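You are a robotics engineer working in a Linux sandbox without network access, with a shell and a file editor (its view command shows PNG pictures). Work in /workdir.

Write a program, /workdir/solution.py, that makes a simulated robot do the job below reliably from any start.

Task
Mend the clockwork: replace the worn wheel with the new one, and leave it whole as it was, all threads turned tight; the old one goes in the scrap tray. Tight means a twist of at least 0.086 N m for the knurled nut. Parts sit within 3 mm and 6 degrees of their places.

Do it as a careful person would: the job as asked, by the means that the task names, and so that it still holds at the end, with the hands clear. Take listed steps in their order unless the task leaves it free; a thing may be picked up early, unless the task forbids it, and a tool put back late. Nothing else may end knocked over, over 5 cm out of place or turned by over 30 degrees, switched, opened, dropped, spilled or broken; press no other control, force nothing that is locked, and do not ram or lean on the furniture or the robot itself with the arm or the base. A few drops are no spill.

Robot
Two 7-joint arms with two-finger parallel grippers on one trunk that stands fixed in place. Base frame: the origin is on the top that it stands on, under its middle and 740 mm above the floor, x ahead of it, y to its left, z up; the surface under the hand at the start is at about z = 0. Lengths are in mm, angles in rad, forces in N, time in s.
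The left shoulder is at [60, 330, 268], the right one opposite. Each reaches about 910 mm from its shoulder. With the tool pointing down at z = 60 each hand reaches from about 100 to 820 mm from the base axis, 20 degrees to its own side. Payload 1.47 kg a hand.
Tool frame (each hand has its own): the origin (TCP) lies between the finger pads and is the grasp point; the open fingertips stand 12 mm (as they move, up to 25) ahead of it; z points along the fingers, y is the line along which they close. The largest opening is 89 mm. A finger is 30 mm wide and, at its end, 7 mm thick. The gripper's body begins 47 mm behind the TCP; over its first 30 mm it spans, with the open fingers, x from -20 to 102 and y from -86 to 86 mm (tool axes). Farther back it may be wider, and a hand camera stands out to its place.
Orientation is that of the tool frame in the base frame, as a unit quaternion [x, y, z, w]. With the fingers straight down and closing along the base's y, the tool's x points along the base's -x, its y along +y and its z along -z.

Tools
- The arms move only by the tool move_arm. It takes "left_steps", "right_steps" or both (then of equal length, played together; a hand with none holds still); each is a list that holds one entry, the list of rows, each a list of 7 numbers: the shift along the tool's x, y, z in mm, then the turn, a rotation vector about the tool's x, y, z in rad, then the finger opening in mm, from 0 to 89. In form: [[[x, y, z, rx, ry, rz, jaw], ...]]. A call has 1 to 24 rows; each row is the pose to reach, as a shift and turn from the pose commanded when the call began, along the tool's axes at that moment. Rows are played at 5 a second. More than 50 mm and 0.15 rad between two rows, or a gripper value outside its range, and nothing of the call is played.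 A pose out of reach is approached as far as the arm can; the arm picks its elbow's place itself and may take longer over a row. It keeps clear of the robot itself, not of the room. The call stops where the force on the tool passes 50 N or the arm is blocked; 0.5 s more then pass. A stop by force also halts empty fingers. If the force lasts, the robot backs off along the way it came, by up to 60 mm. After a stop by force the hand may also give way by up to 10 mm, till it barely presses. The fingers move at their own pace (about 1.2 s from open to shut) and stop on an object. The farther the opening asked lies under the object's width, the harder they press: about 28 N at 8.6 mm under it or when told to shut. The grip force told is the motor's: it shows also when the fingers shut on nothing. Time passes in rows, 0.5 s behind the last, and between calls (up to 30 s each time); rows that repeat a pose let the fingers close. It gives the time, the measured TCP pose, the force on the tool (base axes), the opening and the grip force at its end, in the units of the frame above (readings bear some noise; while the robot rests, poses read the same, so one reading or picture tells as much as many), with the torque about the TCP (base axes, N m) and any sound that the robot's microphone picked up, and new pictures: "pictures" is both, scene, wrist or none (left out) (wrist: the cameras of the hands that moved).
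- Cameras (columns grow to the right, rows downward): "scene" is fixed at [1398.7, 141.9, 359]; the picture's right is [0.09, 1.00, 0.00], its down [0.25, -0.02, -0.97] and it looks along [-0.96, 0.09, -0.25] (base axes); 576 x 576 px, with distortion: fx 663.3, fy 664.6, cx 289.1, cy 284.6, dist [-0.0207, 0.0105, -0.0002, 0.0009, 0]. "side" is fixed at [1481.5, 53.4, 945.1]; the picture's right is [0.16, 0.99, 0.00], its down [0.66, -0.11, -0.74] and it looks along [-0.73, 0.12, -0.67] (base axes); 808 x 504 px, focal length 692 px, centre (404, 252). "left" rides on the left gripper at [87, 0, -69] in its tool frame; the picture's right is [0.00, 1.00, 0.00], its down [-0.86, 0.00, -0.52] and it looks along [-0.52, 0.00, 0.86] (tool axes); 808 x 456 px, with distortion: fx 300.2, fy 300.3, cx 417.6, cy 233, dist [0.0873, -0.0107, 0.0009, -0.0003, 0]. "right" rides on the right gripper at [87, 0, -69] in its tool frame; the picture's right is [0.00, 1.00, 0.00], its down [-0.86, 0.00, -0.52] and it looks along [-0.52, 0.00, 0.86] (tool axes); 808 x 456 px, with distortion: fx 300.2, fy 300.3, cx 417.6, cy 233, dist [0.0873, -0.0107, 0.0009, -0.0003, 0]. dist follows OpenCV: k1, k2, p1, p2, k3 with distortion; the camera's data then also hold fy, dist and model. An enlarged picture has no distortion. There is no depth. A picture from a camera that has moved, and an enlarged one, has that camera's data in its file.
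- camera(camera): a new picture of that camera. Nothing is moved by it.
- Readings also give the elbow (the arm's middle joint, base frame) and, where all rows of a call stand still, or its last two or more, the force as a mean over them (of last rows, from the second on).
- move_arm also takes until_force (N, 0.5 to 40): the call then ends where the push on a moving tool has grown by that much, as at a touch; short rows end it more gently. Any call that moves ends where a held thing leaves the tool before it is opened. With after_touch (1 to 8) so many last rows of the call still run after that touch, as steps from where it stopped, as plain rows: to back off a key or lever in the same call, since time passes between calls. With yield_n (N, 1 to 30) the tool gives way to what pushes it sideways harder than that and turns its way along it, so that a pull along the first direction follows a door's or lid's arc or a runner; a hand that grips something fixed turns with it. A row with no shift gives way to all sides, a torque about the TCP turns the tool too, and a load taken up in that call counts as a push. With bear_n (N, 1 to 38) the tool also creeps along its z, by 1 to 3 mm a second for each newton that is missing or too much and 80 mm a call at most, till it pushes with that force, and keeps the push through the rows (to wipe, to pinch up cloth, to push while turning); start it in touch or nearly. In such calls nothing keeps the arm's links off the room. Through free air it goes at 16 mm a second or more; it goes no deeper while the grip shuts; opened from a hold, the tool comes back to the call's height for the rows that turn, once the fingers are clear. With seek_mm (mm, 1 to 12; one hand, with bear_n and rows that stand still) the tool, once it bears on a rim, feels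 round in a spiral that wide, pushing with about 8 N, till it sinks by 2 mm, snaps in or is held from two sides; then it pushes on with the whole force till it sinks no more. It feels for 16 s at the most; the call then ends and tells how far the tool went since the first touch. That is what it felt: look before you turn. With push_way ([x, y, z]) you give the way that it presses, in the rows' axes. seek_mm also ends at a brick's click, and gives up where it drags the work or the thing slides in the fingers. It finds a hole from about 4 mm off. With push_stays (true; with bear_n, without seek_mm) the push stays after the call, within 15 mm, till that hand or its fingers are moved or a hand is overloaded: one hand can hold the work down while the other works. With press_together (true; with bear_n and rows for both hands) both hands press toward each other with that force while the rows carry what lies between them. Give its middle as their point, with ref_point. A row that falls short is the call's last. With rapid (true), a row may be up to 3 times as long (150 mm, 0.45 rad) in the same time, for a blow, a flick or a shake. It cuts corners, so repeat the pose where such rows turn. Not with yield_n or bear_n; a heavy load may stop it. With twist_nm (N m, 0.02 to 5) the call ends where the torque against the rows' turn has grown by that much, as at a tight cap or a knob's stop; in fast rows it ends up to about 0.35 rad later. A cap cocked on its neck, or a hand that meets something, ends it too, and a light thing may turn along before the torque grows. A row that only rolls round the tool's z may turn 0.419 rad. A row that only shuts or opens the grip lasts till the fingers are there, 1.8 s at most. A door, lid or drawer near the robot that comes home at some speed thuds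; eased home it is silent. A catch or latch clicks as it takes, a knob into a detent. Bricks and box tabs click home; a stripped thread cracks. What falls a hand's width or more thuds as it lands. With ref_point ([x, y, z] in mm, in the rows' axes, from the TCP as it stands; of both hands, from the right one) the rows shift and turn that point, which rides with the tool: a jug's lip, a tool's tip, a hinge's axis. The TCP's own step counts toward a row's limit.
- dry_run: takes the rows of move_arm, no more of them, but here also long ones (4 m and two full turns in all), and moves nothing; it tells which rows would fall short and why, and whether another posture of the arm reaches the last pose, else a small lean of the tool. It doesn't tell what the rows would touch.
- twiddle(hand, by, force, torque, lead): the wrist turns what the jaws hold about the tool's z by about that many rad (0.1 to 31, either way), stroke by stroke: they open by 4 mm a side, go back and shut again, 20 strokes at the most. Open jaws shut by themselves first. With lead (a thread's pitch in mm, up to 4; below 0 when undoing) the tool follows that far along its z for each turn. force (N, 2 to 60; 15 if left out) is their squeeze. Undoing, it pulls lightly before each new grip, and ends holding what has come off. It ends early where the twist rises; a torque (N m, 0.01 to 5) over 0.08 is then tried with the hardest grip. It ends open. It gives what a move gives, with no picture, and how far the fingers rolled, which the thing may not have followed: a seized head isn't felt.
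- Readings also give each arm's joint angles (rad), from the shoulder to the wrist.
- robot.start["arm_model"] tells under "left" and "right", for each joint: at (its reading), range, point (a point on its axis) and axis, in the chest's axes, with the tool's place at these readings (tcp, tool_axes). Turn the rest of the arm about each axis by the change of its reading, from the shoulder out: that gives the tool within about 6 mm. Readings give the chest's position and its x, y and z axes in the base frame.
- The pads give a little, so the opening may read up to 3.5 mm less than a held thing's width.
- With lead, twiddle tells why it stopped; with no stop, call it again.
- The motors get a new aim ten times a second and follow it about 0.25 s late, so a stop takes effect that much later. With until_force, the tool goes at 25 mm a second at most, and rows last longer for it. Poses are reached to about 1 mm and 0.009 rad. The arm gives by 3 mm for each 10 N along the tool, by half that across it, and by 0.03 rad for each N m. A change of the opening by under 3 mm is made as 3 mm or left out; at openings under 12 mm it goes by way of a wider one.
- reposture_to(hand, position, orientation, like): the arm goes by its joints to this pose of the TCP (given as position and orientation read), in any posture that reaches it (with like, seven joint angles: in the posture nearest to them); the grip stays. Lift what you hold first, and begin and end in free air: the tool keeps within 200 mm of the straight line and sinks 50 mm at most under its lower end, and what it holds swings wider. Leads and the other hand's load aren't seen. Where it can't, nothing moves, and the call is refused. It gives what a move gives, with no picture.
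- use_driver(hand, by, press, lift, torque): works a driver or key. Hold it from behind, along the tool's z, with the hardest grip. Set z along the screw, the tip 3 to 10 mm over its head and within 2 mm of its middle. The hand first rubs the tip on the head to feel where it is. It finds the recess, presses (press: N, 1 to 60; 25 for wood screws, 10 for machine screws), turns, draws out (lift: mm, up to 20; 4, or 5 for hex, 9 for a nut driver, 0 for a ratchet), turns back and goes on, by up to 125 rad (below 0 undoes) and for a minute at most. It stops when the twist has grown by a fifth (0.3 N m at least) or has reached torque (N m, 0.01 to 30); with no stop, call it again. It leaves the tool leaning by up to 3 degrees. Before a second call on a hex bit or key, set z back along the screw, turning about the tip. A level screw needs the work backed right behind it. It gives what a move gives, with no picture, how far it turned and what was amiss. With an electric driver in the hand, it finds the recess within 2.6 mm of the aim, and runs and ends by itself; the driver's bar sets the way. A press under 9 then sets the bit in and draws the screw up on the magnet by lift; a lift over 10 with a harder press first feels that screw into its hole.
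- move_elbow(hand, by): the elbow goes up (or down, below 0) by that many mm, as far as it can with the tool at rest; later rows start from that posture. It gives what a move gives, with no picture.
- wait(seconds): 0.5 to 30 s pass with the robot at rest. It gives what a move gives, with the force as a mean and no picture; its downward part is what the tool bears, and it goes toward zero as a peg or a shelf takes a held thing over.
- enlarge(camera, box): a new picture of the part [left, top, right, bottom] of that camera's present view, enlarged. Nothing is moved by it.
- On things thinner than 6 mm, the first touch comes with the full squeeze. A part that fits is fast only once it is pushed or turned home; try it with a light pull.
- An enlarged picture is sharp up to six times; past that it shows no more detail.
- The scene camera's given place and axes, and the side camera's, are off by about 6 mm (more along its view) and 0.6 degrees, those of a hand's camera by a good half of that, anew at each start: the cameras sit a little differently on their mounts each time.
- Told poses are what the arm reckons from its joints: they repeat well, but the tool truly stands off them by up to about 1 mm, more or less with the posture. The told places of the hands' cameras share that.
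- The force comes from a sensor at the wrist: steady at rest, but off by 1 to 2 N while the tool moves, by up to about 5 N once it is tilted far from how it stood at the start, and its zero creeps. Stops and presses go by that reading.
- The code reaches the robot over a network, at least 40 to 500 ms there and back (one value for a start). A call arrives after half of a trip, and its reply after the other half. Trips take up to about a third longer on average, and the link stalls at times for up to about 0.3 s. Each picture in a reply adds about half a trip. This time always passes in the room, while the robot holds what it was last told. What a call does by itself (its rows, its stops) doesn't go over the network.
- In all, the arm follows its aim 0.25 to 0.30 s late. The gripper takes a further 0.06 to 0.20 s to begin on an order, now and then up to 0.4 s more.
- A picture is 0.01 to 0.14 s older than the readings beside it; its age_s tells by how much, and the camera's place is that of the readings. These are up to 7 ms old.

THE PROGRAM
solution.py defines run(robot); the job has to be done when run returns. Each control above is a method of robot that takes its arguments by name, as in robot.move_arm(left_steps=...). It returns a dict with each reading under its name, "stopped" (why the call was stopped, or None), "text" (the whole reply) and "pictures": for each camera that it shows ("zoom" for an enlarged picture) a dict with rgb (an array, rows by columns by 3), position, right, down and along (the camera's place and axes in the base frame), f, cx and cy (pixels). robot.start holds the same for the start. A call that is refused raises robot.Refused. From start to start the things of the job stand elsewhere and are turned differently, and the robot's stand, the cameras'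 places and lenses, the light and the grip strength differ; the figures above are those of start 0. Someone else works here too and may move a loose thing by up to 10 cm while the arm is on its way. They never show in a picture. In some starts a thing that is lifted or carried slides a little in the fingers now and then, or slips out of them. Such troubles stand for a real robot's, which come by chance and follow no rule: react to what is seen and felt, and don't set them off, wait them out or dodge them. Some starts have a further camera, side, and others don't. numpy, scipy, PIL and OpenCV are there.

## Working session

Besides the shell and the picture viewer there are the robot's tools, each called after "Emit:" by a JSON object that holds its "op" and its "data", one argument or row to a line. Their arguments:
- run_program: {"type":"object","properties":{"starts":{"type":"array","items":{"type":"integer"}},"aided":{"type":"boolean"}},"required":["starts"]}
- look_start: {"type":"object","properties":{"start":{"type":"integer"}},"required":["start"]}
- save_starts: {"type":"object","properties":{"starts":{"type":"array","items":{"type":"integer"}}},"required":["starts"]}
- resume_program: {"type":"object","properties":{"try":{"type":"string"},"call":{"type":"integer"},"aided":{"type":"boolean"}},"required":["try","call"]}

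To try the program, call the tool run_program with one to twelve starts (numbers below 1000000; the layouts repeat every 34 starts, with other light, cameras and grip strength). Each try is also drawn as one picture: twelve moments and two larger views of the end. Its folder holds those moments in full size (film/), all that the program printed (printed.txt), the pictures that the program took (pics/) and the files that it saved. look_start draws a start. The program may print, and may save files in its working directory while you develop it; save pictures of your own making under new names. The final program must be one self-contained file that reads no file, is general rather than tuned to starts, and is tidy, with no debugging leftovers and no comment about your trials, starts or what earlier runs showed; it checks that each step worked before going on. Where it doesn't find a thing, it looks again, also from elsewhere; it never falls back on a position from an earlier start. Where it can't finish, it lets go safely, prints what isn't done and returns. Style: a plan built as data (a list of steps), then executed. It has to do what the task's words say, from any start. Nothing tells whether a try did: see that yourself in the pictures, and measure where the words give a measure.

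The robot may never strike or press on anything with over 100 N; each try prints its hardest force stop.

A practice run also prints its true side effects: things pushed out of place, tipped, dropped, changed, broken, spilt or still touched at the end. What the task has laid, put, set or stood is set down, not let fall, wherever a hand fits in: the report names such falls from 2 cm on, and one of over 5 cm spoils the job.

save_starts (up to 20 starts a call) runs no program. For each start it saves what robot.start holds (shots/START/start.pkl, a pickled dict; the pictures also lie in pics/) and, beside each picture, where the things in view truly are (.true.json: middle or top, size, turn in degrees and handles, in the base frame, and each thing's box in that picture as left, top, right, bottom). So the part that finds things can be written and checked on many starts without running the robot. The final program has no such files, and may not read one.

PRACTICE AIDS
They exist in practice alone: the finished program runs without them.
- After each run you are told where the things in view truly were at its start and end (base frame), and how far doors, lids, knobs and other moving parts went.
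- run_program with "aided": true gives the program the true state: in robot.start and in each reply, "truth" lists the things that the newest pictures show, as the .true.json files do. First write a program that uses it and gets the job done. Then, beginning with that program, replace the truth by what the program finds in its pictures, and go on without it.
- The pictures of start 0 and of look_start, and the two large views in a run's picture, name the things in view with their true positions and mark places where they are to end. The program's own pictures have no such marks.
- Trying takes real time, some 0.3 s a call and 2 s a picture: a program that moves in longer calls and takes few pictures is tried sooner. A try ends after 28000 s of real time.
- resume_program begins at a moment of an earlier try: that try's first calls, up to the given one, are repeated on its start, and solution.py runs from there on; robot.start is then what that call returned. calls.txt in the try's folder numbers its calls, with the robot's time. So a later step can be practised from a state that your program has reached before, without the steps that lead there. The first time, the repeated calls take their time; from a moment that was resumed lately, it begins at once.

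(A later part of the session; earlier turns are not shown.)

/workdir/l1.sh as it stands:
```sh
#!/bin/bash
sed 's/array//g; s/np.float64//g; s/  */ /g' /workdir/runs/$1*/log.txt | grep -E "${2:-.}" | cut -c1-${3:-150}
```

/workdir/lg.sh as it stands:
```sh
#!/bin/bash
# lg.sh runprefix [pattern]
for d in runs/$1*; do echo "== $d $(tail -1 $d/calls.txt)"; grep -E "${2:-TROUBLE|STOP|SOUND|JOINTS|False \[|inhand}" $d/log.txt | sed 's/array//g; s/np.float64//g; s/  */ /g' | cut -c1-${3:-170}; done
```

Emit:
{"op": "run_program", "data": {
  "starts": [208,209,210,211,212,213,214,215,217,218,219,220]
}}

```text
start 208: the program ran to its end; ended at 784 s after 420 calls; force stops 0; side effects: none; picture: runs/029_start208/film.png
truly, at the start (base frame, mm): barrel wheel middle [502.0, 212.0, 50.0], turned 45.0 degrees; six spoke wheel middle [527.0, 238.0, 53.0], turned 45.0 degrees; escape wheel middle [572.0, 282.0, 60.0], turned 45.0 degrees; new wheel middle [489.0, 24.0, 33.0], turned -156.0 degrees; movement bridge middle [534.0, 244.0, 85.0], turned 45.0 degrees; knurled nut middle [469.0, 179.0, 98.0], turned 45.0 degrees; knurled nut middle [599.0, 309.0, 98.0], turned 45.0 degrees; worn wheel middle [551.0, 261.0, 57.0], turned 45.0 degrees; scrap tray top [732.0, 258.0, 16.0], turned 45.0 degrees; clock leaflet middle [393.0, 441.0, 133.0], turned 38.0 degrees; clockwork middle [534.0, 244.0, 55.0], turned 45.0 degrees; green project board middle [576.0, 202.0, 16.0], turned 45.0 degrees
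truly, at the end (base frame, mm): barrel wheel middle [502.0, 212.0, 50.0], turned 45.0 degrees; six spoke wheel middle [528.0, 238.0, 53.0], turned 45.0 degrees; escape wheel middle [572.0, 283.0, 60.0], turned 45.0 degrees; new wheel middle [551.0, 261.0, 57.0], turned -156.0 degrees; movement bridge middle [534.0, 245.0, 84.0], turned 45.0 degrees; knurled nut middle [469.0, 179.0, 98.0], turned 78.0 degrees; knurled nut middle [599.0, 309.0, 98.0], turned 79.0 degrees; worn wheel middle [721.0, 257.0, 37.0], turned 0.0 degrees; scrap tray top [732.0, 258.0, 16.0], turned 45.0 degrees; clockwork middle [534.0, 244.0, 55.0], turned 45.0 degrees; green project board middle [576.0, 201.0, 16.0], turned 45.0 degrees; scrap tray middle [732.0, 258.0, 23.0], turned 45.0 degrees; clock leaflet middle [393.0, 441.0, 133.0], turned 38.0 degrees
refit the bridge: the bridge has slid between the fingers
The clockwork is mended.

start 209: the program ran to its end; ended at 781 s after 427 calls; force stops 0; side effects: none; picture: runs/029_start209/film.png
truly, at the start (base frame, mm): barrel wheel middle [537.0, 177.0, 50.0], turned 45.0 degrees; six spoke wheel middle [563.0, 202.0, 53.0], turned 45.0 degrees; escape wheel middle [607.0, 247.0, 60.0], turned 45.0 degrees; new wheel middle [444.0, 10.0, 21.0], turned -100.0 degrees; movement bridge middle [569.0, 209.0, 85.0], turned 45.0 degrees; knurled nut middle [504.0, 144.0, 98.0], turned 45.0 degrees; knurled nut middle [634.0, 274.0, 98.0], turned 45.0 degrees; worn wheel middle [586.0, 226.0, 57.0], turned 45.0 degrees; scrap tray top [767.0, 223.0, 16.0], turned 45.0 degrees; clock leaflet middle [456.0, 466.0, 133.0], turned 46.0 degrees; clockwork middle [569.0, 209.0, 55.0], turned 45.0 degrees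; green project board middle [612.0, 166.0, 16.0], turned 45.0 degrees
truly, at the end (base frame, mm): barrel wheel middle [537.0, 177.0, 50.0], turned 45.0 degrees; six spoke wheel middle [563.0, 202.0, 53.0], turned 45.0 degrees; escape wheel middle [607.0, 247.0, 60.0], turned 49.0 degrees; new wheel middle [586.0, 226.0, 57.0], turned -100.0 degrees; movement bridge middle [569.0, 209.0, 84.0], turned 45.0 degrees; knurled nut middle [504.0, 144.0, 98.0], turned 77.0 degrees; knurled nut middle [634.0, 274.0, 98.0], turned 75.0 degrees; worn wheel middle [763.0, 222.0, 37.0], turned 1.0 degrees; scrap tray top [767.0, 223.0, 16.0], turned 45.0 degrees; clockwork middle [569.0, 209.0, 55.0], turned 45.0 degrees; green project board middle [612.0, 166.0, 16.0], turned 45.0 degrees; scrap tray middle [767.0, 223.0, 23.0], turned 45.0 degrees; clock leaflet middle [456.0, 466.0, 133.0], turned 46.0 degrees
refit the bridge: the bridge has slid between the fingers
The clockwork is mended.

start 210: the program ran to its end; ended at 537 s after 315 calls; force stops 0; side effects: clock escape on the floor; picture: runs/029_start210/film.png
truly, at the start (base frame, mm): barrel wheel middle [502.0, 283.0, 50.0], turned 45.0 degrees; six spoke wheel middle [527.0, 308.0, 53.0], turned 45.0 degrees; escape wheel middle [572.0, 353.0, 60.0], turned 45.0 degrees; new wheel middle [411.0, 192.0, 33.0], turned -129.0 degrees; movement bridge middle [534.0, 315.0, 85.0], turned 45.0 degrees; knurled nut middle [469.0, 250.0, 98.0], turned 45.0 degrees; knurled nut middle [599.0, 380.0, 98.0], turned 45.0 degrees; worn wheel middle [551.0, 332.0, 57.0], turned 45.0 degrees; scrap tray top [732.0, 329.0, 16.0], turned 45.0 degrees; clock leaflet middle [327.0,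 489.0, 133.0], turned 44.0 degrees; clockwork middle [534.0, 315.0, 55.0], turned 45.0 degrees; green project board middle [576.0, 272.0, 16.0], turned 45.0 degrees
truly, at the end (base frame, mm): barrel wheel middle [502.0, 283.0, 50.0], turned 45.0 degrees; six spoke wheel middle [527.0, 308.0, 53.0], turned 45.0 degrees; escape wheel middle [603.0, -643.0, -718.0], turned -107.0 degrees; new wheel middle [551.0, 332.0, 57.0], turned -129.0 degrees; movement bridge middle [367.0, 105.0, 6.0], turned -45.0 degrees; knurled nut middle [546.0, 173.0, 20.0], turned 97.0 degrees; knurled nut middle [644.0, 270.0, 20.0], turned 96.0 degrees; worn wheel middle [722.0, 327.0, 37.0], turned 0.0 degrees; scrap tray top [732.0, 329.0, 16.0], turned 45.0 degrees; clockwork middle [534.0, 315.0, 55.0], turned 45.0 degrees; green project board middle [576.0, 272.0, 16.0], turned 45.0 degrees; scrap tray middle [732.0, 329.0, 23.0], turned 45.0 degrees; clock leaflet middle [327.0, 489.0, 133.0], turned 44.0 degrees
lift off the escape wheel: it slipped out of the fingers
fit the new wheel: the fingers met something on their way to the new wheel
refit the escape wheel: it slipped out of the fingers
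refit the escape wheel: the escape wheel is not to be found
refit the escape wheel: the escape wheel is not to be found
refit the escape wheel: the escape wheel is not to be found
refit the escape wheel: the escape wheel is not to be found
Not done: refit the escape wheel; refit the bridge; screw the far nut tight; screw the near nut tight; take the hand clear

start 211: the program ran to its end; ended at 560 s after 306 calls; force stops 0; side effects: none; picture: runs/029_start211/film.png
truly, at the start (base frame, mm): barrel wheel middle [396.0, 248.0, 50.0], turned 45.0 degrees; six spoke wheel middle [421.0, 273.0, 53.0], turned 45.0 degrees; escape wheel middle [466.0, 318.0, 60.0], turned 45.0 degrees; new wheel middle [458.0, 103.0, 33.0], turned 38.0 degrees; movement bridge middle [428.0, 279.0, 85.0], turned 45.0 degrees; knurled nut middle [363.0, 214.0, 98.0], turned 45.0 degrees; knurled nut middle [493.0, 344.0, 98.0], turned 45.0 degrees; worn wheel middle [445.0, 296.0, 57.0], turned 45.0 degrees; scrap tray top [626.0, 294.0, 16.0], turned 45.0 degrees; clock leaflet middle [326.0, 507.0, 133.0], turned 37.0 degrees; clockwork middle [428.0, 279.0, 55.0], turned 45.0 degrees; green project board middle [470.0, 237.0, 16.0], turned 45.0 degrees
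truly, at the end (base frame, mm): barrel wheel middle [396.0, 248.0, 50.0], turned 45.0 degrees; six spoke wheel middle [422.0, 273.0, 53.0], turned 45.0 degrees; escape wheel middle [334.0, 27.0, 20.0], turned -6.0 degrees; new wheel middle [458.0, 103.0, 33.0], turned 38.0 degrees; movement bridge middle [260.0, 70.0, 6.0], turned -45.0 degrees; knurled nut middle [479.0, 181.0, 20.0], turned 100.0 degrees; knurled nut middle [538.0, 235.0, 20.0], turned 96.0 degrees; worn wheel middle [445.0, 297.0, 57.0], turned 29.0 degrees; scrap tray top [626.0, 294.0, 16.0], turned 45.0 degrees; clockwork middle [428.0, 280.0, 55.0], turned 45.0 degrees; green project board middle [470.0, 237.0, 16.0], turned 45.0 degrees; scrap tray middle [626.0, 294.0, 23.0], turned 45.0 degrees; clock leaflet middle [326.0, 507.0, 133.0], turned 37.0 degrees
lift off the escape wheel: it slipped out of the fingers
lift off the escape wheel: the fingers met something on their way to the escape wheel
lift off the escape wheel: it slipped out of the fingers
lift off the escape wheel: it slipped out of the fingers
lift off the escape wheel: the escape wheel is not to be found
Not done: lift off the escape wheel; put the worn wheel in the scrap tray; fit the new wheel; refit the escape wheel; refit the bridge; screw the far nut tight; screw the near nut tight; take the hand clear

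start 212: the program ran to its end; ended at 926 s after 461 calls; force stops 0; side effects: none; picture: runs/029_start212/film.png
truly, at the start (base frame, mm): barrel wheel middle [502.0, 212.0, 50.0], turned 45.0 degrees; six spoke wheel middle [528.0, 238.0, 53.0], turned 45.0 degrees; escape wheel middle [572.0, 282.0, 60.0], turned 45.0 degrees; new wheel middle [467.0, 8.0, 33.0], turned -159.0 degrees; movement bridge middle [534.0, 244.0, 85.0], turned 45.0 degrees; knurled nut middle [469.0, 179.0, 98.0], turned 45.0 degrees; knurled nut middle [599.0, 309.0, 98.0], turned 45.0 degrees; worn wheel middle [551.0, 261.0, 57.0], turned 45.0 degrees; scrap tray top [732.0, 258.0, 16.0], turned 45.0 degrees; clock leaflet middle [367.0, 439.0, 133.0], turned 51.0 degrees; clockwork middle [534.0, 244.0, 55.0], turned 45.0 degrees; green project board middle [576.0, 202.0, 16.0], turned 45.0 degrees
truly, at the end (base frame, mm): barrel wheel middle [502.0, 212.0, 50.0], turned 45.0 degrees; six spoke wheel middle [528.0, 237.0, 53.0], turned 45.0 degrees; escape wheel middle [572.0, 281.0, 60.0], turned 45.0 degrees; new wheel middle [551.0, 261.0, 57.0], turned -159.0 degrees; movement bridge middle [534.0, 243.0, 84.0], turned 45.0 degrees; knurled nut middle [469.0, 178.0, 98.0], turned 79.0 degrees; knurled nut middle [599.0, 309.0, 98.0], turned 81.0 degrees; worn wheel middle [721.0, 257.0, 37.0], turned -3.0 degrees; scrap tray top [732.0, 258.0, 16.0], turned 45.0 degrees; clockwork middle [534.0, 244.0, 55.0], turned 45.0 degrees; green project board middle [576.0, 201.0, 16.0], turned 45.0 degrees; scrap tray middle [732.0, 258.0, 23.0], turned 45.0 degrees; clock leaflet middle [367.0, 439.0, 133.0], turned 51.0 degrees
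put the worn wheel in the scrap tray: it slipped out of the fingers
refit the bridge: it slipped out of the fingers
screw the far nut tight: the far nut has slid between the fingers
The clockwork is mended.

start 213: the program ran to its end; ended at 717 s after 390 calls; force stops 0; side effects: none; picture: runs/029_start213/film.png
truly, at the start (base frame, mm): barrel wheel middle [431.0, 212.0, 50.0], turned 45.0 degrees; six spoke wheel middle [457.0, 238.0, 53.0], turned 45.0 degrees; escape wheel middle [501.0, 282.0, 60.0], turned 45.0 degrees; new wheel middle [470.0, 23.0, 33.0], turned 118.0 degrees; movement bridge middle [463.0, 244.0, 85.0], turned 45.0 degrees; knurled nut middle [398.0, 179.0, 98.0], turned 45.0 degrees; knurled nut middle [528.0, 309.0, 98.0], turned 45.0 degrees; worn wheel middle [480.0, 261.0, 57.0], turned 45.0 degrees; scrap tray top [661.0, 258.0, 16.0], turned 45.0 degrees; clock leaflet middle [341.0, 474.0, 133.0], turned 50.0 degrees; clockwork middle [463.0, 244.0, 55.0], turned 45.0 degrees; green project board middle [506.0, 202.0, 16.0], turned 45.0 degrees
truly, at the end (base frame, mm): barrel wheel middle [431.0, 213.0, 50.0], turned 45.0 degrees; six spoke wheel middle [456.0, 239.0, 53.0], turned 45.0 degrees; escape wheel middle [501.0, 283.0, 60.0], turned 46.0 degrees; new wheel middle [480.0, 262.0, 57.0], turned 118.0 degrees; movement bridge middle [462.0, 246.0, 84.0], turned 45.0 degrees; knurled nut middle [398.0, 180.0, 98.0], turned 75.0 degrees; knurled nut middle [528.0, 310.0, 98.0], turned 77.0 degrees; worn wheel middle [651.0, 258.0, 37.0], turned 0.0 degrees; scrap tray top [661.0, 258.0, 16.0], turned 45.0 degrees; clockwork middle [463.0, 245.0, 55.0], turned 45.0 degrees; green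 project board middle [506.0, 202.0, 16.0], turned 45.0 degrees; scrap tray middle [661.0, 258.0, 23.0], turned 45.0 degrees; clock leaflet middle [341.0, 474.0, 133.0], turned 50.0 degrees
The clockwork is mended.

start 214: the program ran to its end; ended at 863 s after 473 calls; force stops 0; side effects: none; picture: runs/029_start214/film.png
truly, at the start (base frame, mm): barrel wheel middle [502.0, 212.0, 50.0], turned 45.0 degrees; six spoke wheel middle [527.0, 238.0, 53.0], turned 45.0 degrees; escape wheel middle [572.0, 282.0, 60.0], turned 45.0 degrees; new wheel middle [472.0, 38.0, 33.0], turned -147.0 degrees; movement bridge middle [534.0, 244.0, 85.0], turned 45.0 degrees; knurled nut middle [469.0, 179.0, 98.0], turned 45.0 degrees; knurled nut middle [599.0, 309.0, 98.0], turned 45.0 degrees; worn wheel middle [551.0, 261.0, 57.0], turned 45.0 degrees; scrap tray top [732.0, 258.0, 16.0], turned 45.0 degrees; clock leaflet middle [346.0, 438.0, 133.0], turned 41.0 degrees; clockwork middle [534.0, 244.0, 55.0], turned 45.0 degrees; green project board middle [576.0, 202.0, 16.0], turned 45.0 degrees
truly, at the end (base frame, mm): barrel wheel middle [501.0, 212.0, 50.0], turned 45.0 degrees; six spoke wheel middle [527.0, 238.0, 53.0], turned 45.0 degrees; escape wheel middle [572.0, 283.0, 60.0], turned 50.0 degrees; new wheel middle [550.0, 261.0, 57.0], turned -147.0 degrees; movement bridge middle [534.0, 245.0, 84.0], turned 45.0 degrees; knurled nut middle [468.0, 179.0, 98.0], turned 57.0 degrees; knurled nut middle [598.0, 309.0, 98.0], turned 74.0 degrees; worn wheel middle [722.0, 258.0, 37.0], turned 0.0 degrees; scrap tray top [732.0, 258.0, 16.0], turned 45.0 degrees; clockwork middle [533.0, 244.0, 55.0], turned 45.0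 degrees; green project board middle [576.0, 202.0, 16.0], turned 45.0 degrees; scrap tray middle [732.0, 258.0, 23.0], turned 45.0 degrees; clock leaflet middle [346.0, 438.0, 133.0], turned 41.0 degrees
unscrew the near nut: it slipped out of the fingers
lift off the bridge: it slipped out of the fingers
The clockwork is mended.

start 215: the program ran to its end; ended at 968 s after 471 calls; force stops 0; side effects: none; picture: runs/029_start215/film.png
truly, at the start (base frame, mm): barrel wheel middle [573.0, 212.0, 50.0], turned 45.0 degrees; six spoke wheel middle [598.0, 238.0, 53.0], turned 45.0 degrees; escape wheel middle [643.0, 282.0, 60.0], turned 45.0 degrees; new wheel middle [598.0, 69.0, 33.0], turned 1.0 degrees; movement bridge middle [605.0, 244.0, 85.0], turned 45.0 degrees; knurled nut middle [540.0, 179.0, 98.0], turned 45.0 degrees; knurled nut middle [670.0, 309.0, 98.0], turned 45.0 degrees; worn wheel middle [622.0, 261.0, 57.0], turned 45.0 degrees; scrap tray top [803.0, 258.0, 16.0], turned 45.0 degrees; green project board middle [647.0, 202.0, 16.0], turned 45.0 degrees; clock leaflet middle [504.0, 468.0, 133.0], turned 32.0 degrees; clockwork middle [605.0, 244.0, 55.0], turned 45.0 degrees; scrap tray middle [803.0, 258.0, 23.0], turned 45.0 degrees
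truly, at the end (base frame, mm): barrel wheel middle [572.0, 212.0, 50.0], turned 45.0 degrees; six spoke wheel middle [598.0, 238.0, 53.0], turned 45.0 degrees; escape wheel middle [642.0, 282.0, 60.0], turned 46.0 degrees; new wheel middle [621.0, 261.0, 57.0], turned 1.0 degrees; movement bridge middle [604.0, 244.0, 84.0], turned 45.0 degrees; knurled nut middle [539.0, 179.0, 98.0], turned 80.0 degrees; knurled nut middle [669.0, 309.0, 98.0], turned 76.0 degrees; worn wheel middle [779.0, 259.0, 32.0], turned 8.0 degrees; scrap tray top [802.0, 258.0, 16.0], turned 45.0 degrees; clockwork middle [604.0, 244.0, 55.0], turned 45.0 degrees; green project board middle [647.0, 201.0, 16.0], turned 45.0 degrees; scrap tray middle [802.0, 258.0, 23.0], turned 45.0 degrees; clock leaflet middle [504.0, 468.0, 133.0], turned 32.0 degrees
lift off the escape wheel: it slipped out of the fingers
put the worn wheel in the scrap tray: it slipped out of the fingers
refit the bridge: the bridge has slid between the fingers
refit the bridge: the bridge has slid between the fingers
The clockwork is mended.

start 217: the program ran to its end; ended at 829 s after 391 calls; force stops 0; side effects: none; picture: runs/029_start217/film.png
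truly, at the start (base frame, mm): barrel wheel middle [537.0, 247.0, 50.0], turned 45.0 degrees; six spoke wheel middle [563.0, 273.0, 53.0], turned 45.0 degrees; escape wheel middle [607.0, 317.0, 60.0], turned 45.0 degrees; new wheel middle [436.0, 180.0, 33.0], turned 90.0 degrees; movement bridge middle [569.0, 279.0, 85.0], turned 45.0 degrees; knurled nut middle [504.0, 214.0, 98.0], turned 45.0 degrees; knurled nut middle [634.0, 344.0, 98.0], turned 45.0 degrees; worn wheel middle [586.0, 296.0, 57.0], turned 45.0 degrees; scrap tray top [767.0, 293.0, 16.0], turned 45.0 degrees; clock leaflet middle [382.0, 456.0, 133.0], turned 58.0 degrees; clockwork middle [569.0, 279.0, 55.0], turned 45.0 degrees; green project board middle [612.0, 237.0, 16.0], turned 45.0 degrees
truly, at the end (base frame, mm): barrel wheel middle [537.0, 248.0, 50.0], turned 45.0 degrees; six spoke wheel middle [563.0, 273.0, 53.0], turned 45.0 degrees; escape wheel middle [608.0, 317.0, 60.0], turned 44.0 degrees; new wheel middle [586.0, 296.0, 57.0], turned 180.0 degrees; movement bridge middle [570.0, 279.0, 84.0], turned 45.0 degrees; knurled nut middle [504.0, 214.0, 98.0], turned 76.0 degrees; knurled nut middle [635.0, 344.0, 98.0], turned 74.0 degrees; worn wheel middle [762.0, 292.0, 37.0], turned 1.0 degrees; scrap tray top [767.0, 293.0, 16.0], turned 45.0 degrees; clockwork middle [569.0, 279.0, 55.0], turned 45.0 degrees; green project board middle [612.0, 237.0, 16.0], turned 45.0 degrees; scrap tray middle [767.0, 293.0, 23.0], turned 45.0 degrees; clock leaflet middle [382.0, 456.0, 133.0], turned 58.0 degrees
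The clockwork is mended.

start 218: the program ran to its end; ended at 635 s after 339 calls; force stops 0; side effects: none; picture: runs/029_start218/film.png
truly, at the start (base frame, mm): barrel wheel middle [502.0, 283.0, 50.0], turned 45.0 degrees; six spoke wheel middle [527.0, 308.0, 53.0], turned 45.0 degrees; escape wheel middle [572.0, 353.0, 60.0], turned 45.0 degrees; new wheel middle [417.0, 81.0, 21.0], turned -30.0 degrees; movement bridge middle [534.0, 315.0, 85.0], turned 45.0 degrees; knurled nut middle [469.0, 250.0, 98.0], turned 45.0 degrees; knurled nut middle [599.0, 380.0, 98.0], turned 45.0 degrees; worn wheel middle [551.0, 332.0, 57.0], turned 45.0 degrees; scrap tray top [660.0, 255.0, 16.0], turned 127.0 degrees; clock leaflet middle [438.0, 523.0, 133.0], turned 36.0 degrees; clockwork middle [534.0, 315.0, 55.0], turned 45.0 degrees; green project board middle [576.0, 272.0, 16.0], turned 45.0 degrees; scrap tray middle [660.0, 255.0, 23.0], turned 127.0 degrees
truly, at the end (base frame, mm): barrel wheel middle [502.0, 283.0, 50.0], turned 45.0 degrees; six spoke wheel middle [527.0, 308.0, 53.0], turned 45.0 degrees; escape wheel middle [266.0, 29.0, 24.0], turned 73.0 degrees; new wheel middle [437.0, 69.0, 21.0], turned 157.0 degrees; movement bridge middle [321.0, 57.0, 6.0], turned -45.0 degrees; knurled nut middle [453.0, 21.0, 8.0], turned 99.0 degrees; knurled nut middle [571.0, 199.0, 20.0], turned 97.0 degrees; worn wheel middle [649.0, 256.0, 37.0], turned 0.0 degrees; scrap tray top [660.0, 255.0, 16.0], turned 127.0 degrees; scrap tray middle [660.0, 255.0, 23.0], turned 127.0 degrees; clockwork middle [534.0, 315.0, 55.0], turned 45.0 degrees; green project board middle [576.0, 272.0, 16.0], turned 45.0 degrees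; clock leaflet middle [438.0, 523.0, 133.0], turned 36.0 degrees
unscrew the near nut: it slipped out of the fingers
lift off the escape wheel: it slipped out of the fingers
fit the new wheel: the new wheel has moved
fit the new wheel: the new wheel is not to be found
fit the new wheel: the new wheel is not to be found
fit the new wheel: the new wheel is not to be found
fit the new wheel: the new wheel is not to be found
Not done: fit the new wheel; refit the escape wheel; refit the bridge; screw the far nut tight; screw the near nut tight; take the hand clear

start 219: the program ran to its end; ended at 824 s after 401 calls; force stops 0; side effects: none; picture: runs/029_start219/film.png
truly, at the start (base frame, mm): barrel wheel middle [502.0, 212.0, 50.0], turned 45.0 degrees; six spoke wheel middle [527.0, 238.0, 53.0], turned 45.0 degrees; escape wheel middle [572.0, 282.0, 60.0], turned 45.0 degrees; new wheel middle [436.0, 57.0, 33.0], turned -160.0 degrees; movement bridge middle [534.0, 244.0, 85.0], turned 45.0 degrees; knurled nut middle [469.0, 179.0, 98.0], turned 45.0 degrees; knurled nut middle [599.0, 309.0, 98.0], turned 45.0 degrees; worn wheel middle [551.0, 261.0, 57.0], turned 45.0 degrees; scrap tray top [732.0, 258.0, 16.0], turned 45.0 degrees; clock leaflet middle [397.0, 466.0, 133.0], turned 28.0 degrees; clockwork middle [534.0, 244.0, 55.0], turned 45.0 degrees; green project board middle [576.0, 202.0, 16.0], turned 45.0 degrees; scrap tray middle [732.0, 258.0, 23.0], turned 45.0 degrees
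truly, at the end (base frame, mm): barrel wheel middle [502.0, 212.0, 50.0], turned 45.0 degrees; six spoke wheel middle [527.0, 238.0, 53.0], turned 45.0 degrees; escape wheel middle [572.0, 282.0, 60.0], turned 45.0 degrees; new wheel middle [550.0, 261.0, 57.0], turned -160.0 degrees; movement bridge middle [534.0, 245.0, 84.0], turned 45.0 degrees; knurled nut middle [468.0, 179.0, 98.0], turned 78.0 degrees; knurled nut middle [599.0, 309.0, 98.0], turned 77.0 degrees; worn wheel middle [722.0, 257.0, 37.0], turned 0.0 degrees; scrap tray top [732.0, 258.0, 16.0], turned 45.0 degrees; clockwork middle [534.0, 244.0, 55.0], turned 45.0 degrees; green project board middle [576.0, 202.0, 16.0], turned 45.0 degrees; scrap tray middle [732.0, 258.0, 23.0], turned 45.0 degrees; clock leaflet middle [397.0, 466.0, 133.0], turned 28.0 degrees
The clockwork is mended.

start 220: the program ran to its end; ended at 730 s after 395 calls; force stops 0; side effects: none; picture: runs/029_start220/film.png
truly, at the start (base frame, mm): barrel wheel middle [431.0, 212.0, 50.0], turned 45.0 degrees; six spoke wheel middle [457.0, 238.0, 53.0], turned 45.0 degrees; escape wheel middle [501.0, 282.0, 60.0], turned 45.0 degrees; new wheel middle [466.0, 108.0, 33.0], turned 59.0 degrees; movement bridge middle [463.0, 244.0, 85.0], turned 45.0 degrees; knurled nut middle [398.0, 179.0, 98.0], turned 45.0 degrees; knurled nut middle [528.0, 309.0, 98.0], turned 45.0 degrees; worn wheel middle [480.0, 261.0, 57.0], turned 45.0 degrees; scrap tray top [586.0, 189.0, 16.0], turned 29.0 degrees; clock leaflet middle [358.0, 453.0, 133.0], turned 50.0 degrees; clockwork middle [463.0, 244.0, 55.0], turned 45.0 degrees; green project board middle [506.0, 202.0, 16.0], turned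 45.0 degrees; scrap tray middle [586.0, 189.0, 23.0], turned 29.0 degrees
truly, at the end (base frame, mm): barrel wheel middle [431.0, 212.0, 50.0], turned 45.0 degrees; six spoke wheel middle [457.0, 237.0, 53.0], turned 45.0 degrees; escape wheel middle [502.0, 282.0, 60.0], turned 45.0 degrees; new wheel middle [480.0, 261.0, 57.0], turned 58.0 degrees; movement bridge middle [463.0, 244.0, 84.0], turned 45.0 degrees; knurled nut middle [398.0, 179.0, 98.0], turned 74.0 degrees; knurled nut middle [528.0, 309.0, 98.0], turned 74.0 degrees; worn wheel middle [578.0, 192.0, 37.0], turned 0.0 degrees; scrap tray top [586.0, 189.0, 16.0], turned 29.0 degrees; scrap tray middle [586.0, 189.0, 23.0], turned 29.0 degrees; clockwork middle [463.0, 244.0, 55.0], turned 45.0 degrees; green project board middle [506.0, 201.0, 16.0], turned 45.0 degrees; clock leaflet middle [358.0, 453.0, 133.0], turned 50.0 degrees
The clockwork is mended.
```

```bash
cd /workdir && ./lg.sh 029 "TROUBLE|STOP|SOUND|JOINTS|ELBOW" 200 | head -150
```

```text
== runs/029_start208 420 783.5 s move_arm
 274 481.7 TROUBLE Trouble('the bridge has slid between the fingers') p [534.3 243.7 137.1] e [ 0.3 0.23 -0.72] F [ 0.4 -0.4 -2.3] Tz 0.01 w 20.0
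== runs/029_start209 427 780.7 s move_arm
 275 470.8 TROUBLE Trouble('the bridge has slid between the fingers') p [570.1 208.3 138. ] e [0.19 0.01 0. ] F [ 0.2 0.3 -2.1] Tz 0.0 w 19.9
== runs/029_start210 315 537.0 s move_arm
 164 327.5 STOP stopped in row 8 (left hand): the held thing left the tool; the commanded pose is now the measured one
 164 329.7 SOUND ['heard: thud']
 164 329.7 TROUBLE Dropped('it slipped out of the fingers') p [604.3 231.8 174.7] e [0. 0. 0.] F [-0.3 0.3 -0.4] Tz -0.01 w 3.3
 226 426.2 TROUBLE Trouble('the fingers met something on their way to the new wheel') p [410.8 191.7 67. ] e [0.43 0.18 0. ] F [-0.4 -0.3 0.2] Tz -0.02 w 23.1
 266 472.4 STOP stopped in row 5 (left hand): the held thing left the tool; the commanded pose is now the measured one
 266 473.9 TROUBLE Dropped('it slipped out of the fingers') p [472.3 -1.1 169.4] e [0. 0. 0.] F [-0.4 -0.3 -0.6] Tz -0.01 w 2.7
 267 476.7 SOUND ['heard: thud']
 278 488.4 TROUBLE Trouble('the escape wheel is not to be found') p [668.1 250.6 340. ] e [ 0.21 -0.22 0. ] F [-0.2 -0.3 -0.4] Tz -0.02 w 23.7
 290 504.0 TROUBLE Trouble('the escape wheel is not to be found') p [668.4 250.6 340. ] e [ 0.45 -0.06 0. ] F [-0.3 0. -0.4] Tz -0.02 w 23.7
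 302 519.8 TROUBLE Trouble('the escape wheel is not to be found') p [667.5 250.8 340.3] e [-0.23 -0.09 0.24] F [-0.1 -0.3 -0.2] Tz -0.02 w 23.7
 314 534.9 TROUBLE None p [667.1 251.4 339.5] e [-0.51 0.48 -0.4 ] F [0. 0. 0.] Tz -0.01 w 23.7
== runs/029_start211 306 559.9 s move_arm
 165 333.8 STOP stopped in row 5 (left hand): the held thing left the tool; the commanded pose is now the measured one
 165 335.2 TROUBLE Dropped('it slipped out of the fingers') p [440.5 232.8 173.9] e [0. 0. 0.] F [-0.2 0. 0.1] Tz 0.0 w 3.2
 182 360.7 TROUBLE Trouble('the fingers met something on their way to the escape wheel') p [454.7 240.2 78.4] e [-0.22 -0.88 0. ] F [ 0.1 -1.3 1.7] Tz 0.03 w 58.4
 226 433.8 JOINTS [0.368, 0.054, 0.71, 2.238, -0.045, 0.864, -1.251]
 234 451.6 JOINTS [0.086, 0.072, 1.0, 2.232, -0.079, 0.871, 0.346]
 236 455.7 JOINTS [0.169, 0.031, 0.906, 2.215, -0.035, 0.908, 1.878]
 238 457.1 JOINTS [0.215, 0.19, 0.862, 2.283, -0.209, 0.745, 2.005]
 240 458.4 JOINTS [0.232, 0.22, 0.846, 2.288, -0.246, 0.721, 2.033]
 244 463.8 JOINTS [0.227, 0.271, 0.845, 2.293, -0.318, 0.689, 2.084]
 245 465.7 JOINTS [0.14, 0.002, 0.932, 2.201, 0.0, 0.939, 1.852]
 246 465.7 STOP stopped in row 4 (left hand): the held thing left the tool; the commanded pose is now the measured one
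 246 467.1 SOUND ['heard: thud']
 246 467.1 TROUBLE Dropped('it slipped out of the fingers') p [342.7 -44.1 174.9] e [0. 0. 0.] F [-0.1 0. 0. ] Tz 0.01 w 2.4
 258 485.3 JOINTS [0.117, 0.07, 0.805, 2.225, -0.07, 0.871, 0.178]
 260 489.5 JOINTS [0.058, 0.093, 0.874, 2.238, -0.093, 0.845, -1.401]
 261 490.8 JOINTS [0.119, 0.246, 0.812, 2.285, -0.276, 0.703, -1.267]
 268 498.5 JOINTS [0.171, 0.339, 0.747, 2.292, -0.393, 0.632, -1.201]
 269 500.4 JOINTS [0.049, 0.079, 0.887, 2.227, -0.079, 0.864, -1.424]
 270 503.7 JOINTS [0.175, 0.012, 0.862, 2.276, -0.021, 0.859, 0.241]
 271 507.0 JOINTS [0.234, -0.035, 0.909, 2.313, 0.035, 0.852, 1.904]
 272 508.4 JOINTS [0.188, 0.154, 0.958, 2.37, -0.199, 0.691, 2.079]
 276 517.1 JOINTS [0.241, 0.215, 0.897, 2.381, -0.283, 0.644, 2.138]
 277 518.4 JOINTS [0.164, -0.026, 0.981, 2.323, 0.028, 0.831, 1.909]
 278 521.6 JOINTS [0.234, -0.012, 0.942, 2.288, 0.016, 0.862, 0.375]
 280 525.6 JOINTS [0.264, -0.007, 0.894, 2.311, 0.009, 0.836, -1.225]
 281 526.8 JOINTS [0.236, 0.183, 0.923, 2.361, -0.232, 0.682, -1.045]
 288 534.7 JOINTS [0.302, 0.295, 0.836, 2.374, -0.393, 0.602, -0.962]
 289 536.6 JOINTS [0.162, -0.03, 0.993, 2.307, 0.035, 0.85, -1.274]
 290 537.7 JOINTS [0.155, -0.04, 0.984, 2.314, 0.045, 0.848, -1.25]
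 291 537.7 STOP stopped in row 5 (left hand): the held thing left the tool; the commanded pose is now the measured one
 291 539.2 TROUBLE Dropped('it slipped out of the fingers') p [242.9 -56.6 147.5] e [0. 0. 0.] F [-0.2 -0.2 0.7] Tz 0.02 w 26.4
 294 546.3 JOINTS [-0.62, -0.239, 0.705, 2.475, 0.208, 0.862, 0.716]
 297 548.6 JOINTS [-0.674, -0.115, 0.702, 2.412, 0.106, 0.822, 0.733]
 300 553.2 JOINTS [-0.417, -0.133, 0.709, 1.827, 0.08, 1.417, -0.515]
 302 555.4 JOINTS [-0.312, -0.168, 0.817, 1.841, 0.117, 1.421, -0.309]
 305 557.8 TROUBLE None p [560.7 214.3 339.2] e [ 0.05 -0.51 -0.64] F [-0.7 -0.1 0.1] Tz 0.01 w 23.2
== runs/029_start212 461 925.6 s move_arm
 183 394.6 STOP stopped in row 4 (left hand): the held thing left the tool; the commanded pose is now the measured one
 183 396.0 TROUBLE Dropped('it slipped out of the fingers') p [550.3 260.5 124.9] e [0. 0. 0.] F [ 0. 0.2 -0.3] Tz 0.0 w 2.8
 293 562.3 STOP stopped in row 4 (left hand): the held thing left the tool; the commanded pose is now the measured one
 293 563.9 SOUND ['heard: thud']
 293 563.9 TROUBLE Dropped('it slipped out of the fingers') p [383.3 55.3 142.7] e [0. 0. 0.] F [ 0.5 -0.4 -0.4] Tz 0.01 w 8.4
 341 630.8 TROUBLE Trouble('the far nut has slid between the fingers') p [597.6 308.3 137.1] e [-0.16 0.11 -0.32] F [ 0.5 -0.4 -0.5] Tz 0.01 w 23.2
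== runs/029_start213 390 716.7 s move_arm
== runs/029_start214 473 863.2 s move_arm
 65 132.9 STOP stopped in row 2 (left hand): the held thing left the tool; the commanded pose is now the measured one
 65 134.2 TROUBLE Dropped('it slipped out of the fingers') p [467.5 178.7 140.5] e [0. 0. 0.] F [-0.1 0.1 -0.3] Tz 0.0 w 13.3
 185 380.1 STOP stopped in row 4 (left hand): the held thing left the tool; the commanded pose is now the measured one
 185 381.6 TROUBLE Dropped('it slipped out of the fingers') p [360.7 30.9 84.1] e [0. 0. 0.] F [0.4 0. 0.3] Tz 0.0 w 9.2
== runs/029_start215 471 967.4 s move_arm
 161 359.0 STOP stopped in row 5 (left hand): the held thing left the tool; the commanded pose is now the measured one
 161 360.8 TROUBLE Dropped('it slipped out of the fingers') p [642.3 281.4 146.1] e [0. 0. 0.] F [-0.3 0.2 -0.5] Tz 0.0 w 3.3
 198 426.0 STOP stopped in row 5 (left hand): the held thing left the tool; the commanded pose is now the measured one
 198 427.8 TROUBLE Dropped('it slipped out of the fingers') p [620.3 260. 127.3] e [0. 0. 0.] F [-0.4 0.2 -0.7] Tz 0.0 w 2.2
 304 593.6 TROUBLE Trouble('the bridge has slid between the fingers') p [603.5 243.6 138.1] e [-0.17 0.08 0.08] F [-0.3 -0.2 -2.4] Tz 0.0 w 20.0
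 328 635.4 TROUBLE Trouble('the bridge has slid between the fingers') p [604.3 242.8 137.1] e [ 0.42 -0.42 -0.72] F [-0.3 0.1 -2.4] Tz 0.0 w 20.0
== runs/029_start217 391 829.0 s move_arm
== runs/029_start218 339 634.9 s move_arm
 67 144.8 STOP stopped in row 4 (left hand): the held thing left the tool; the commanded pose is now the measured one
 67 146.3 TROUBLE Dropped('it slipped out of the fingers') p [546.9 173.7 94.9] e [0. 0. 0.] F [-0.3 -0.4 -0.2] Tz 0.01 w 12.2
 189 383.4 STOP stopped in row 18 (left hand): the held thing left the tool; the commanded pose is now the measured one
 189 387.5 SOUND ['heard: thud']
 189 387.5 TROUBLE Dropped('it slipped out of the fingers') p [342.1 109.3 173.6] e [0. 0. 0.] F [-0.1 -0.5 -0.3] Tz 0.0 w 3.1
 278 534.2 TROUBLE Trouble('the new wheel has moved') p [303. 69.8 87.6] e [-0.35 0.2 -0.49] F [-0.6 -0.7 0.2] Tz -0.02 w 65.6
 296 561.0 TROUBLE Trouble('the new wheel is not to be found') p [441.7 76.8 150.4] e [-0.4 -0.16 0.32] F [-0.6 -0.5 0.2] Tz -0.01 w 65.6
 310 584.5 TROUBLE Trouble('the new wheel is not to be found') p [442.1 76.5 150.1] e [-0.06 -0.24 0.08] F [ 0.2 -0.5 0.2] Tz -0.01 w 66.0
 324 608.0 TROUBLE Trouble('the new wheel is not to be found') p [442.5 77.1 149.7] e [-0.07 0.16 -0.24] F [-0.1 -0.6 0. ] Tz -0.01 w 65.6
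 338 631.8 TROUBLE None p [442.3 77. 150.2] e [-0.34 0.12 0.16] F [-0.2 -0.8 0.4] Tz -0.01 w 65.6
== runs/029_start219 401 824.2 s move_arm
 2 6.1 JOINTS [1.337, -0.986, -0.763, 2.131, -0.63, 1.787, -2.449]
== runs/029_start220 395 729.9 s move_arm
```

```bash
cd /workdir && ./l1.sh 029_start210 . 170 | awk '$1>=160' | grep -v "rings\|  roll" | head -170
```

```text
 160 323.5 feel to 134.5 False p [571.6 352.5 134.9] e [0.15 0.11 0.4 ] F [-0.2 0.2 -1.2] Tz -0.01 w 12.9
 161 325.2 feel to 146.5 False p [571.7 352.7 146.9] e [0.25 0.31 0.4 ] F [-0.6 0.5 -0.8] Tz -0.02 w 12.9
 162 326.2 feel to 151.0 False p [571.2 352.6 150.9] e [-0.25 0.21 -0.1 ] F [-0.2 0.2 -1.2] Tz -0.02 w 12.9
 162 326.2 PIN escape wheel [53.22 -0.07] [53.07 -0.52]
 164 327.5 STOP stopped in row 8 (left hand): the held thing left the tool; the commanded pose is now the measured one
 164 329.7 SOUND ['heard: thud']
 164 329.7 TROUBLE Dropped('it slipped out of the fingers') p [604.3 231.8 174.7] e [0. 0. 0.] F [-0.3 0.3 -0.4] Tz -0.01 w 3.3
 168 336.8 clock [533.67 315.07] 44.79
 171 339.1 sight None
 171 339.1 onpin escape wheel None
 174 343.6 places escape wheel [([ -2.06, -97.58])]
 176 346.3 rest (([ -3.93, -104.09, 46.72]), 86, 82)
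 176 346.3 handiest 0 of 8 [ -3.93 -104.09 74.5 ]
 178 350.4 sight (([ -4.18, -104.4 , 60. ]), ([-0.24, -0.3 , -0. ]), 44.8)
 180 351.8 sight (([ -4.33, -104.55, 60. ]), ([-0.15, -0.15, -0. ]), 44.7)
 180 351.8 pinpoint escape wheel True [604.26 237.83 60. ]
 182 355.2 feel to 74.5 False p [604.1 238.4 74.2] e [-0.17 0.46 -0.3 ] F [-0.1 0. -0.4] Tz -0.01 w 23.1
 183 356.7 jaw 2 p [604.1 238.5 74.1] e [-0.17 0.56 -0.4 ] F [-0.3 0.3 -0.4] Tz -0.01 w 12.9 gf 27.8
 184 356.7 sight (([ -3.83, -104.1 , 60. ]), ([ 0.5 , 0.45, -0. ]), 44.7)
 184 356.7 hold escape wheel [ 0.13 0.16 14.1 ] tilt [ 0.04 -0.11]
 189 368.1 feel to 74.1 False p [472.4 -1. 74.1] e [ 0.21 -0.25 -0.01] F [-0.4 0. -0.9] Tz -0.01 w 12.9
 190 371.5 feel to 57.1 True p [472.7 -1.1 62.1] e [ 0.51 -0.35 0. ] F [0. 0.1 0. ] Tz -0.01 w 12.9
 190 371.5 lower escape wheel [-266. -181. 0.] p [472.7 -1.1 62.1] e [ 0.51 -0.35 0. ] F [0. 0.1 0. ] Tz -0.01 w 12.9
 191 372.7 jaw 23 p [472.8 -1.1 62.2] e [ 0.61 -0.35 0.1 ] F [ 0. 0.2 -0.1] Tz -0.02 w 23.1 gf 0.1
 192 374.2 STEP put the worn wheel in the scrap tray
 195 378.7 places worn wheel []
 195 378.7 in tray False
 197 382.6 clock [533.86 315.16] 44.76
 199 383.9 sight (([23.28, -0.09, 77. ]), ([-0.72, -0.09, 0. ]), 44.7)
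 199 383.9 onpin worn wheel (([23.28, -0.09, 77. ]), ([-0.72, -0.09]))
 201 387.3 feel to 91.5 False p [550.4 331.3 91.2] e [-0.06 -0.15 -0.3 ] F [ 0. 0. -0.3] Tz -0.01 w 23.1
 202 388.9 jaw 2 p [550.4 331.3 91.1] e [-0.06 -0.15 -0.4 ] F [-0.3 0.1 0. ] Tz -0.01 w 12.9 gf 27.1
 203 388.9 sight (([23.22, -0.11, 77. ]), ([-0.05, -0.02, 0. ]), 44.7)
 203 388.9 hold worn wheel [ 0.18 -0.08 14.1 ] tilt [-0.26 0.02]
 204 390.8 feel to 103.5 False p [550.1 331.4 103. ] e [-0.36 -0.05 -0.5 ] F [ 0. 0.3 -1.3] Tz -0.02 w 12.9
 205 392.4 feel to 115.5 False p [550. 331.5 115.4] e [-0.46 0.05 -0.1 ] F [ 0. 0.1 -1.1] Tz -0.02 w 12.9
 206 394.1 feel to 127.5 False p [550.2 331.6 127.3] e [-0.26 0.15 -0.2 ] F [-0.3 0. -1.2] Tz -0.02 w 12.9
 207 395.7 feel to 139.5 False p [550.3 331.6 139.9] e [-0.16 0.15 0.4 ] F [-0.3 0. -0.9] Tz -0.02 w 12.9
 208 396.8 feel to 144.0 False p [550.6 331.7 144.1] e [0.14 0.25 0.1 ] F [-0.2 0.1 -1.2] Tz -0.02 w 12.9
 208 396.8 PIN worn wheel [23.28 -0.09] [23.22 -0.11]
 213 405.9 feel to 83.1 False p [720.7 327.2 83.7] e [0.2 0.07 0.57] F [ 0.2 0. -0.5] Tz -0.02 w 12.9
 214 409.5 feel to 66.1 True p [721.1 327.5 71.1] e [0.6 0.37 0. ] F [-0.1 -0.1 -0.1] Tz -0.02 w 12.9
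 214 409.5 lower worn wheel [ 141.22 -123.04 16. ] p [721.1 327.5 71.1] e [0.6 0.37 0. ] F [-0.1 -0.1 -0.1] Tz -0.02 w 12.9
 215 410.6 jaw 23 p [721.1 327.5 71.2] e [0.6 0.37 0.1 ] F [-0.3 -0.1 0.2] Tz -0.02 w 23.1 gf 0.1
 219 416.1 places worn wheel [([ 150.05, -120.55])]
 219 416.1 in tray True
 219 416.1 STEP fit the new wheel
 219 416.1 handiest 0 of 8 [-178.14 4.83 67.5 ]
 221 420.1 sight (([-174.75, -1.03, 53. ]), ([ 3.39, -5.86, -0. ]), 44.8)
 224 422.4 sight (([-174.78, -0.92, 53. ]), ([-0.03, 0.11, 0. ]), 44.7)
 224 422.4 pinpoint new wheel True [410.39 191.45 53. ]
 226 426.2 feel to 67.5 True p [410.8 191.7 67. ] e [0.43 0.18 0. ] F [-0.4 -0.3 0.2] Tz -0.02 w 23.1
 226 426.2 TROUBLE Trouble('the fingers met something on their way to the new wheel') p [410.8 191.7 67. ] e [0.43 0.18 0. ] F [-0.4 -0.3 0.2] Tz -0.02 w 23.1
 227 427.7 handiest 0 of 8 [-174.78 -0.92 67.5 ]
 229 428.9 sight (([-174.66, -0.8 , 53. ]), ([0.12, 0.12, 0. ]), 44.8)
 231 430.4 sight (([-174.85, -1.01, 53. ]), ([-0.18, -0.21, 0. ]), 44.8)
 231 430.4 pinpoint new wheel True [410.41 191.34 53. ]
 233 433.8 feel to 67.5 False p [410.5 191.2 67.1] e [ 0.05 -0.11 -0.4 ] F [-0.2 0. -0.2] Tz -0.01 w 23.1
 234 435.1 jaw 2 p [410.4 191.3 67. ] e [-0.05 -0.01 -0.5 ] F [-0.4 0.1 -0.3] Tz -0.02 w 12.9 gf 27.6
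 235 435.1 sight (([-174.75, -1.1 , 53. ]), ([ 0.1 , -0.09, -0. ]), 44.8)
 235 435.1 hold new wheel [ 0.13 0.07 14. ] tilt [0. 0.]
 239 441.4 clock [533.75 315.25] 44.78
 241 442.6 sight (([ 24.25, 0.34, 138.4 ]), ([ 0.36, -0.04, 0. ]), 44.8)
 241 442.6 shift new wheel [ 0.36 0.04 -0. ]
 242 443.8 nudge [-0.41 -1.05 -4. ] 0.0 p [549.4 330.9 147.9] e [-0.51 0.27 -0.18] F [-0.2 -0.1 -1. ] Tz -0.01 w 12.9
 243 444.6 nudge [ 0.49 0.35 -4. ] 0.0 p [550.5 331.1 144.4] e [0.1 0.12 0.32] F [-0.2 -0.3 -1.3] Tz -0.01 w 12.9
 244 447.2 feel to 133.0 False p [550.3 331.2 132.6] e [-0.1 0.22 -0.4 ] F [-0.2 -0.1 -1. ] Tz -0.01 w 12.9
 244 447.2 ENTERED new wheel p [550.3 331.2 132.6] e [-0.1 0.22 -0.4 ] F [-0.2 -0.1 -1. ] Tz -0.01 w 12.9
 245 448.9 feel to 121.0 False p [550.6 331.4 121.4] e [0.2 0.42 0.4 ] F [-0.4 -0.2 -1.1] Tz -0.01 w 12.9
 246 450.7 feel to 109.0 False p [550.3 331.5 108.2] e [-0.1 0.52 -0.8 ] F [-0.3 -0.1 -0.9] Tz -0.01 w 12.9
 247 452.3 feel to 97.0 False p [550.5 331.3 96.6] e [ 0.1 0.32 -0.4 ] F [-0.3 -0.3 -0.9] Tz -0.01 w 12.9
 248 453.2 feel to 95.0 False p [550.4 331.4 94.4] e [ 0. 0.42 -0.6 ] F [-0.4 -0.1 -1.2] Tz -0.01 w 12.9
 249 455.3 feel to 88.0 True p [550.4 331.4 91. ] e [0. 0.42 0. ] F [-0.4 -0.3 0. ] Tz -0.01 w 12.9
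 249 455.3 HOME new wheel off [ 0.08 -0.19 -0. ]
 250 456.6 jaw 23 p [550.4 331.4 91.1] e [0. 0.42 0.1 ] F [-0.1 -0.1 -0.1] Tz -0.01 w 23.1 gf 0.1
 253 459.1 clock [533.69 315.27] 44.8
 255 460.3 sight (([23.24, -0.44, 77. ]), ([-0.04, -0.35, 0. ]), 44.8)
 255 460.3 onpin new wheel (([23.24, -0.44, 77. ]), ([-0.04, -0.35]))
 255 460.3 STEP refit the escape wheel
 255 460.3 handiest 0 of 8 [-266.07 -181.68 62.5 ]
 258 464.3 sight (([-266.09, -181.46, 48. ]), ([-0.02, 0.22, 0. ]), 44.8)
 260 465.9 sight (([-266.19, -181.31, 48. ]), ([-0.1 , 0.16, 0. ]), 44.8)
 260 465.9 pinpoint escape wheel True [472.55 -0.94 48. ]
 262 469.5 feel to 62.5 False p [472.7 -0.6 62.3] e [ 0.1 0.4 -0.2] F [-0.3 -0.2 -0.4] Tz -0.02 w 23.1
 263 470.7 jaw 2 p [472.7 -0.6 62.4] e [ 0.1 0.4 -0.1] F [-0.4 -0.2 0. ] Tz -0.01 w 12.9 gf 26.8
 264 470.7 sight (([-266.47, -181.45, 48. ]), ([-0.28, -0.14, -0. ]), 44.8)
 264 470.7 hold escape wheel [-0.64 0.31 14.4 ] tilt [ 0.04 -0.11]
 266 472.4 STOP stopped in row 5 (left hand): the held thing left the tool; the commanded pose is now the measured one
 266 473.9 TROUBLE Dropped('it slipped out of the fingers') p [472.3 -1.1 169.4] e [0. 0. 0.] F [-0.4 -0.3 -0.6] Tz -0.01 w 2.7
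 267 476.7 SOUND ['heard: thud']
 268 476.7 clock [533.71 315. ] 44.79
 271 479.0 sight None
 271 479.0 onpin escape wheel None
 274 483.4 places escape wheel []
 276 485.7 places escape wheel []
 278 488.4 places escape wheel []
 278 488.4 TROUBLE Trouble('the escape wheel is not to be found') p [668.1 250.6 340. ] e [ 0.21 -0.22 0. ] F [-0.2 -0.3 -0.4] Tz -0.02 w 23.7
 280 492.3 clock [533.74 314.83] 44.78
 283 494.6 sight None
 283 494.6 onpin escape wheel None
 286 499.1 places escape wheel []
 288 501.3 places escape wheel []
 290 504.0 places escape wheel []
 290 504.0 TROUBLE Trouble('the escape wheel is not to be found') p [668.4 250.6 340. ] e [ 0.45 -0.06 0. ] F [-0.3 0. -0.4] Tz -0.02 w 23.7
 292 507.9 clock [533.67 315.04] 44.79
 295 510.3 sight None
 295 510.3 onpin escape wheel None
 298 514.8 places escape wheel []
 300 517.1 places escape wheel []
 302 519.8 places escape wheel []
 302 519.8 TROUBLE Trouble('the escape wheel is not to be found') p [667.5 250.8 340.3] e [-0.23 -0.09 0.24] F [-0.1 -0.3 -0.2] Tz -0.02 w 23.7
 304 523.7 clock [533.64 314.96] 44.78
 307 525.9 sight None
 307 525.9 onpin escape wheel None
 310 530.4 places escape wheel []
 312 532.4 places escape wheel []
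 314 534.9 places escape wheel []
 314 534.9 STEP let go
 314 534.9 TROUBLE None p [667.1 251.4 339.5] e [-0.51 0.48 -0.4 ] F [0. 0. 0.] Tz -0.01 w 23.7
 314 534.9 STEP take the hand clear
```

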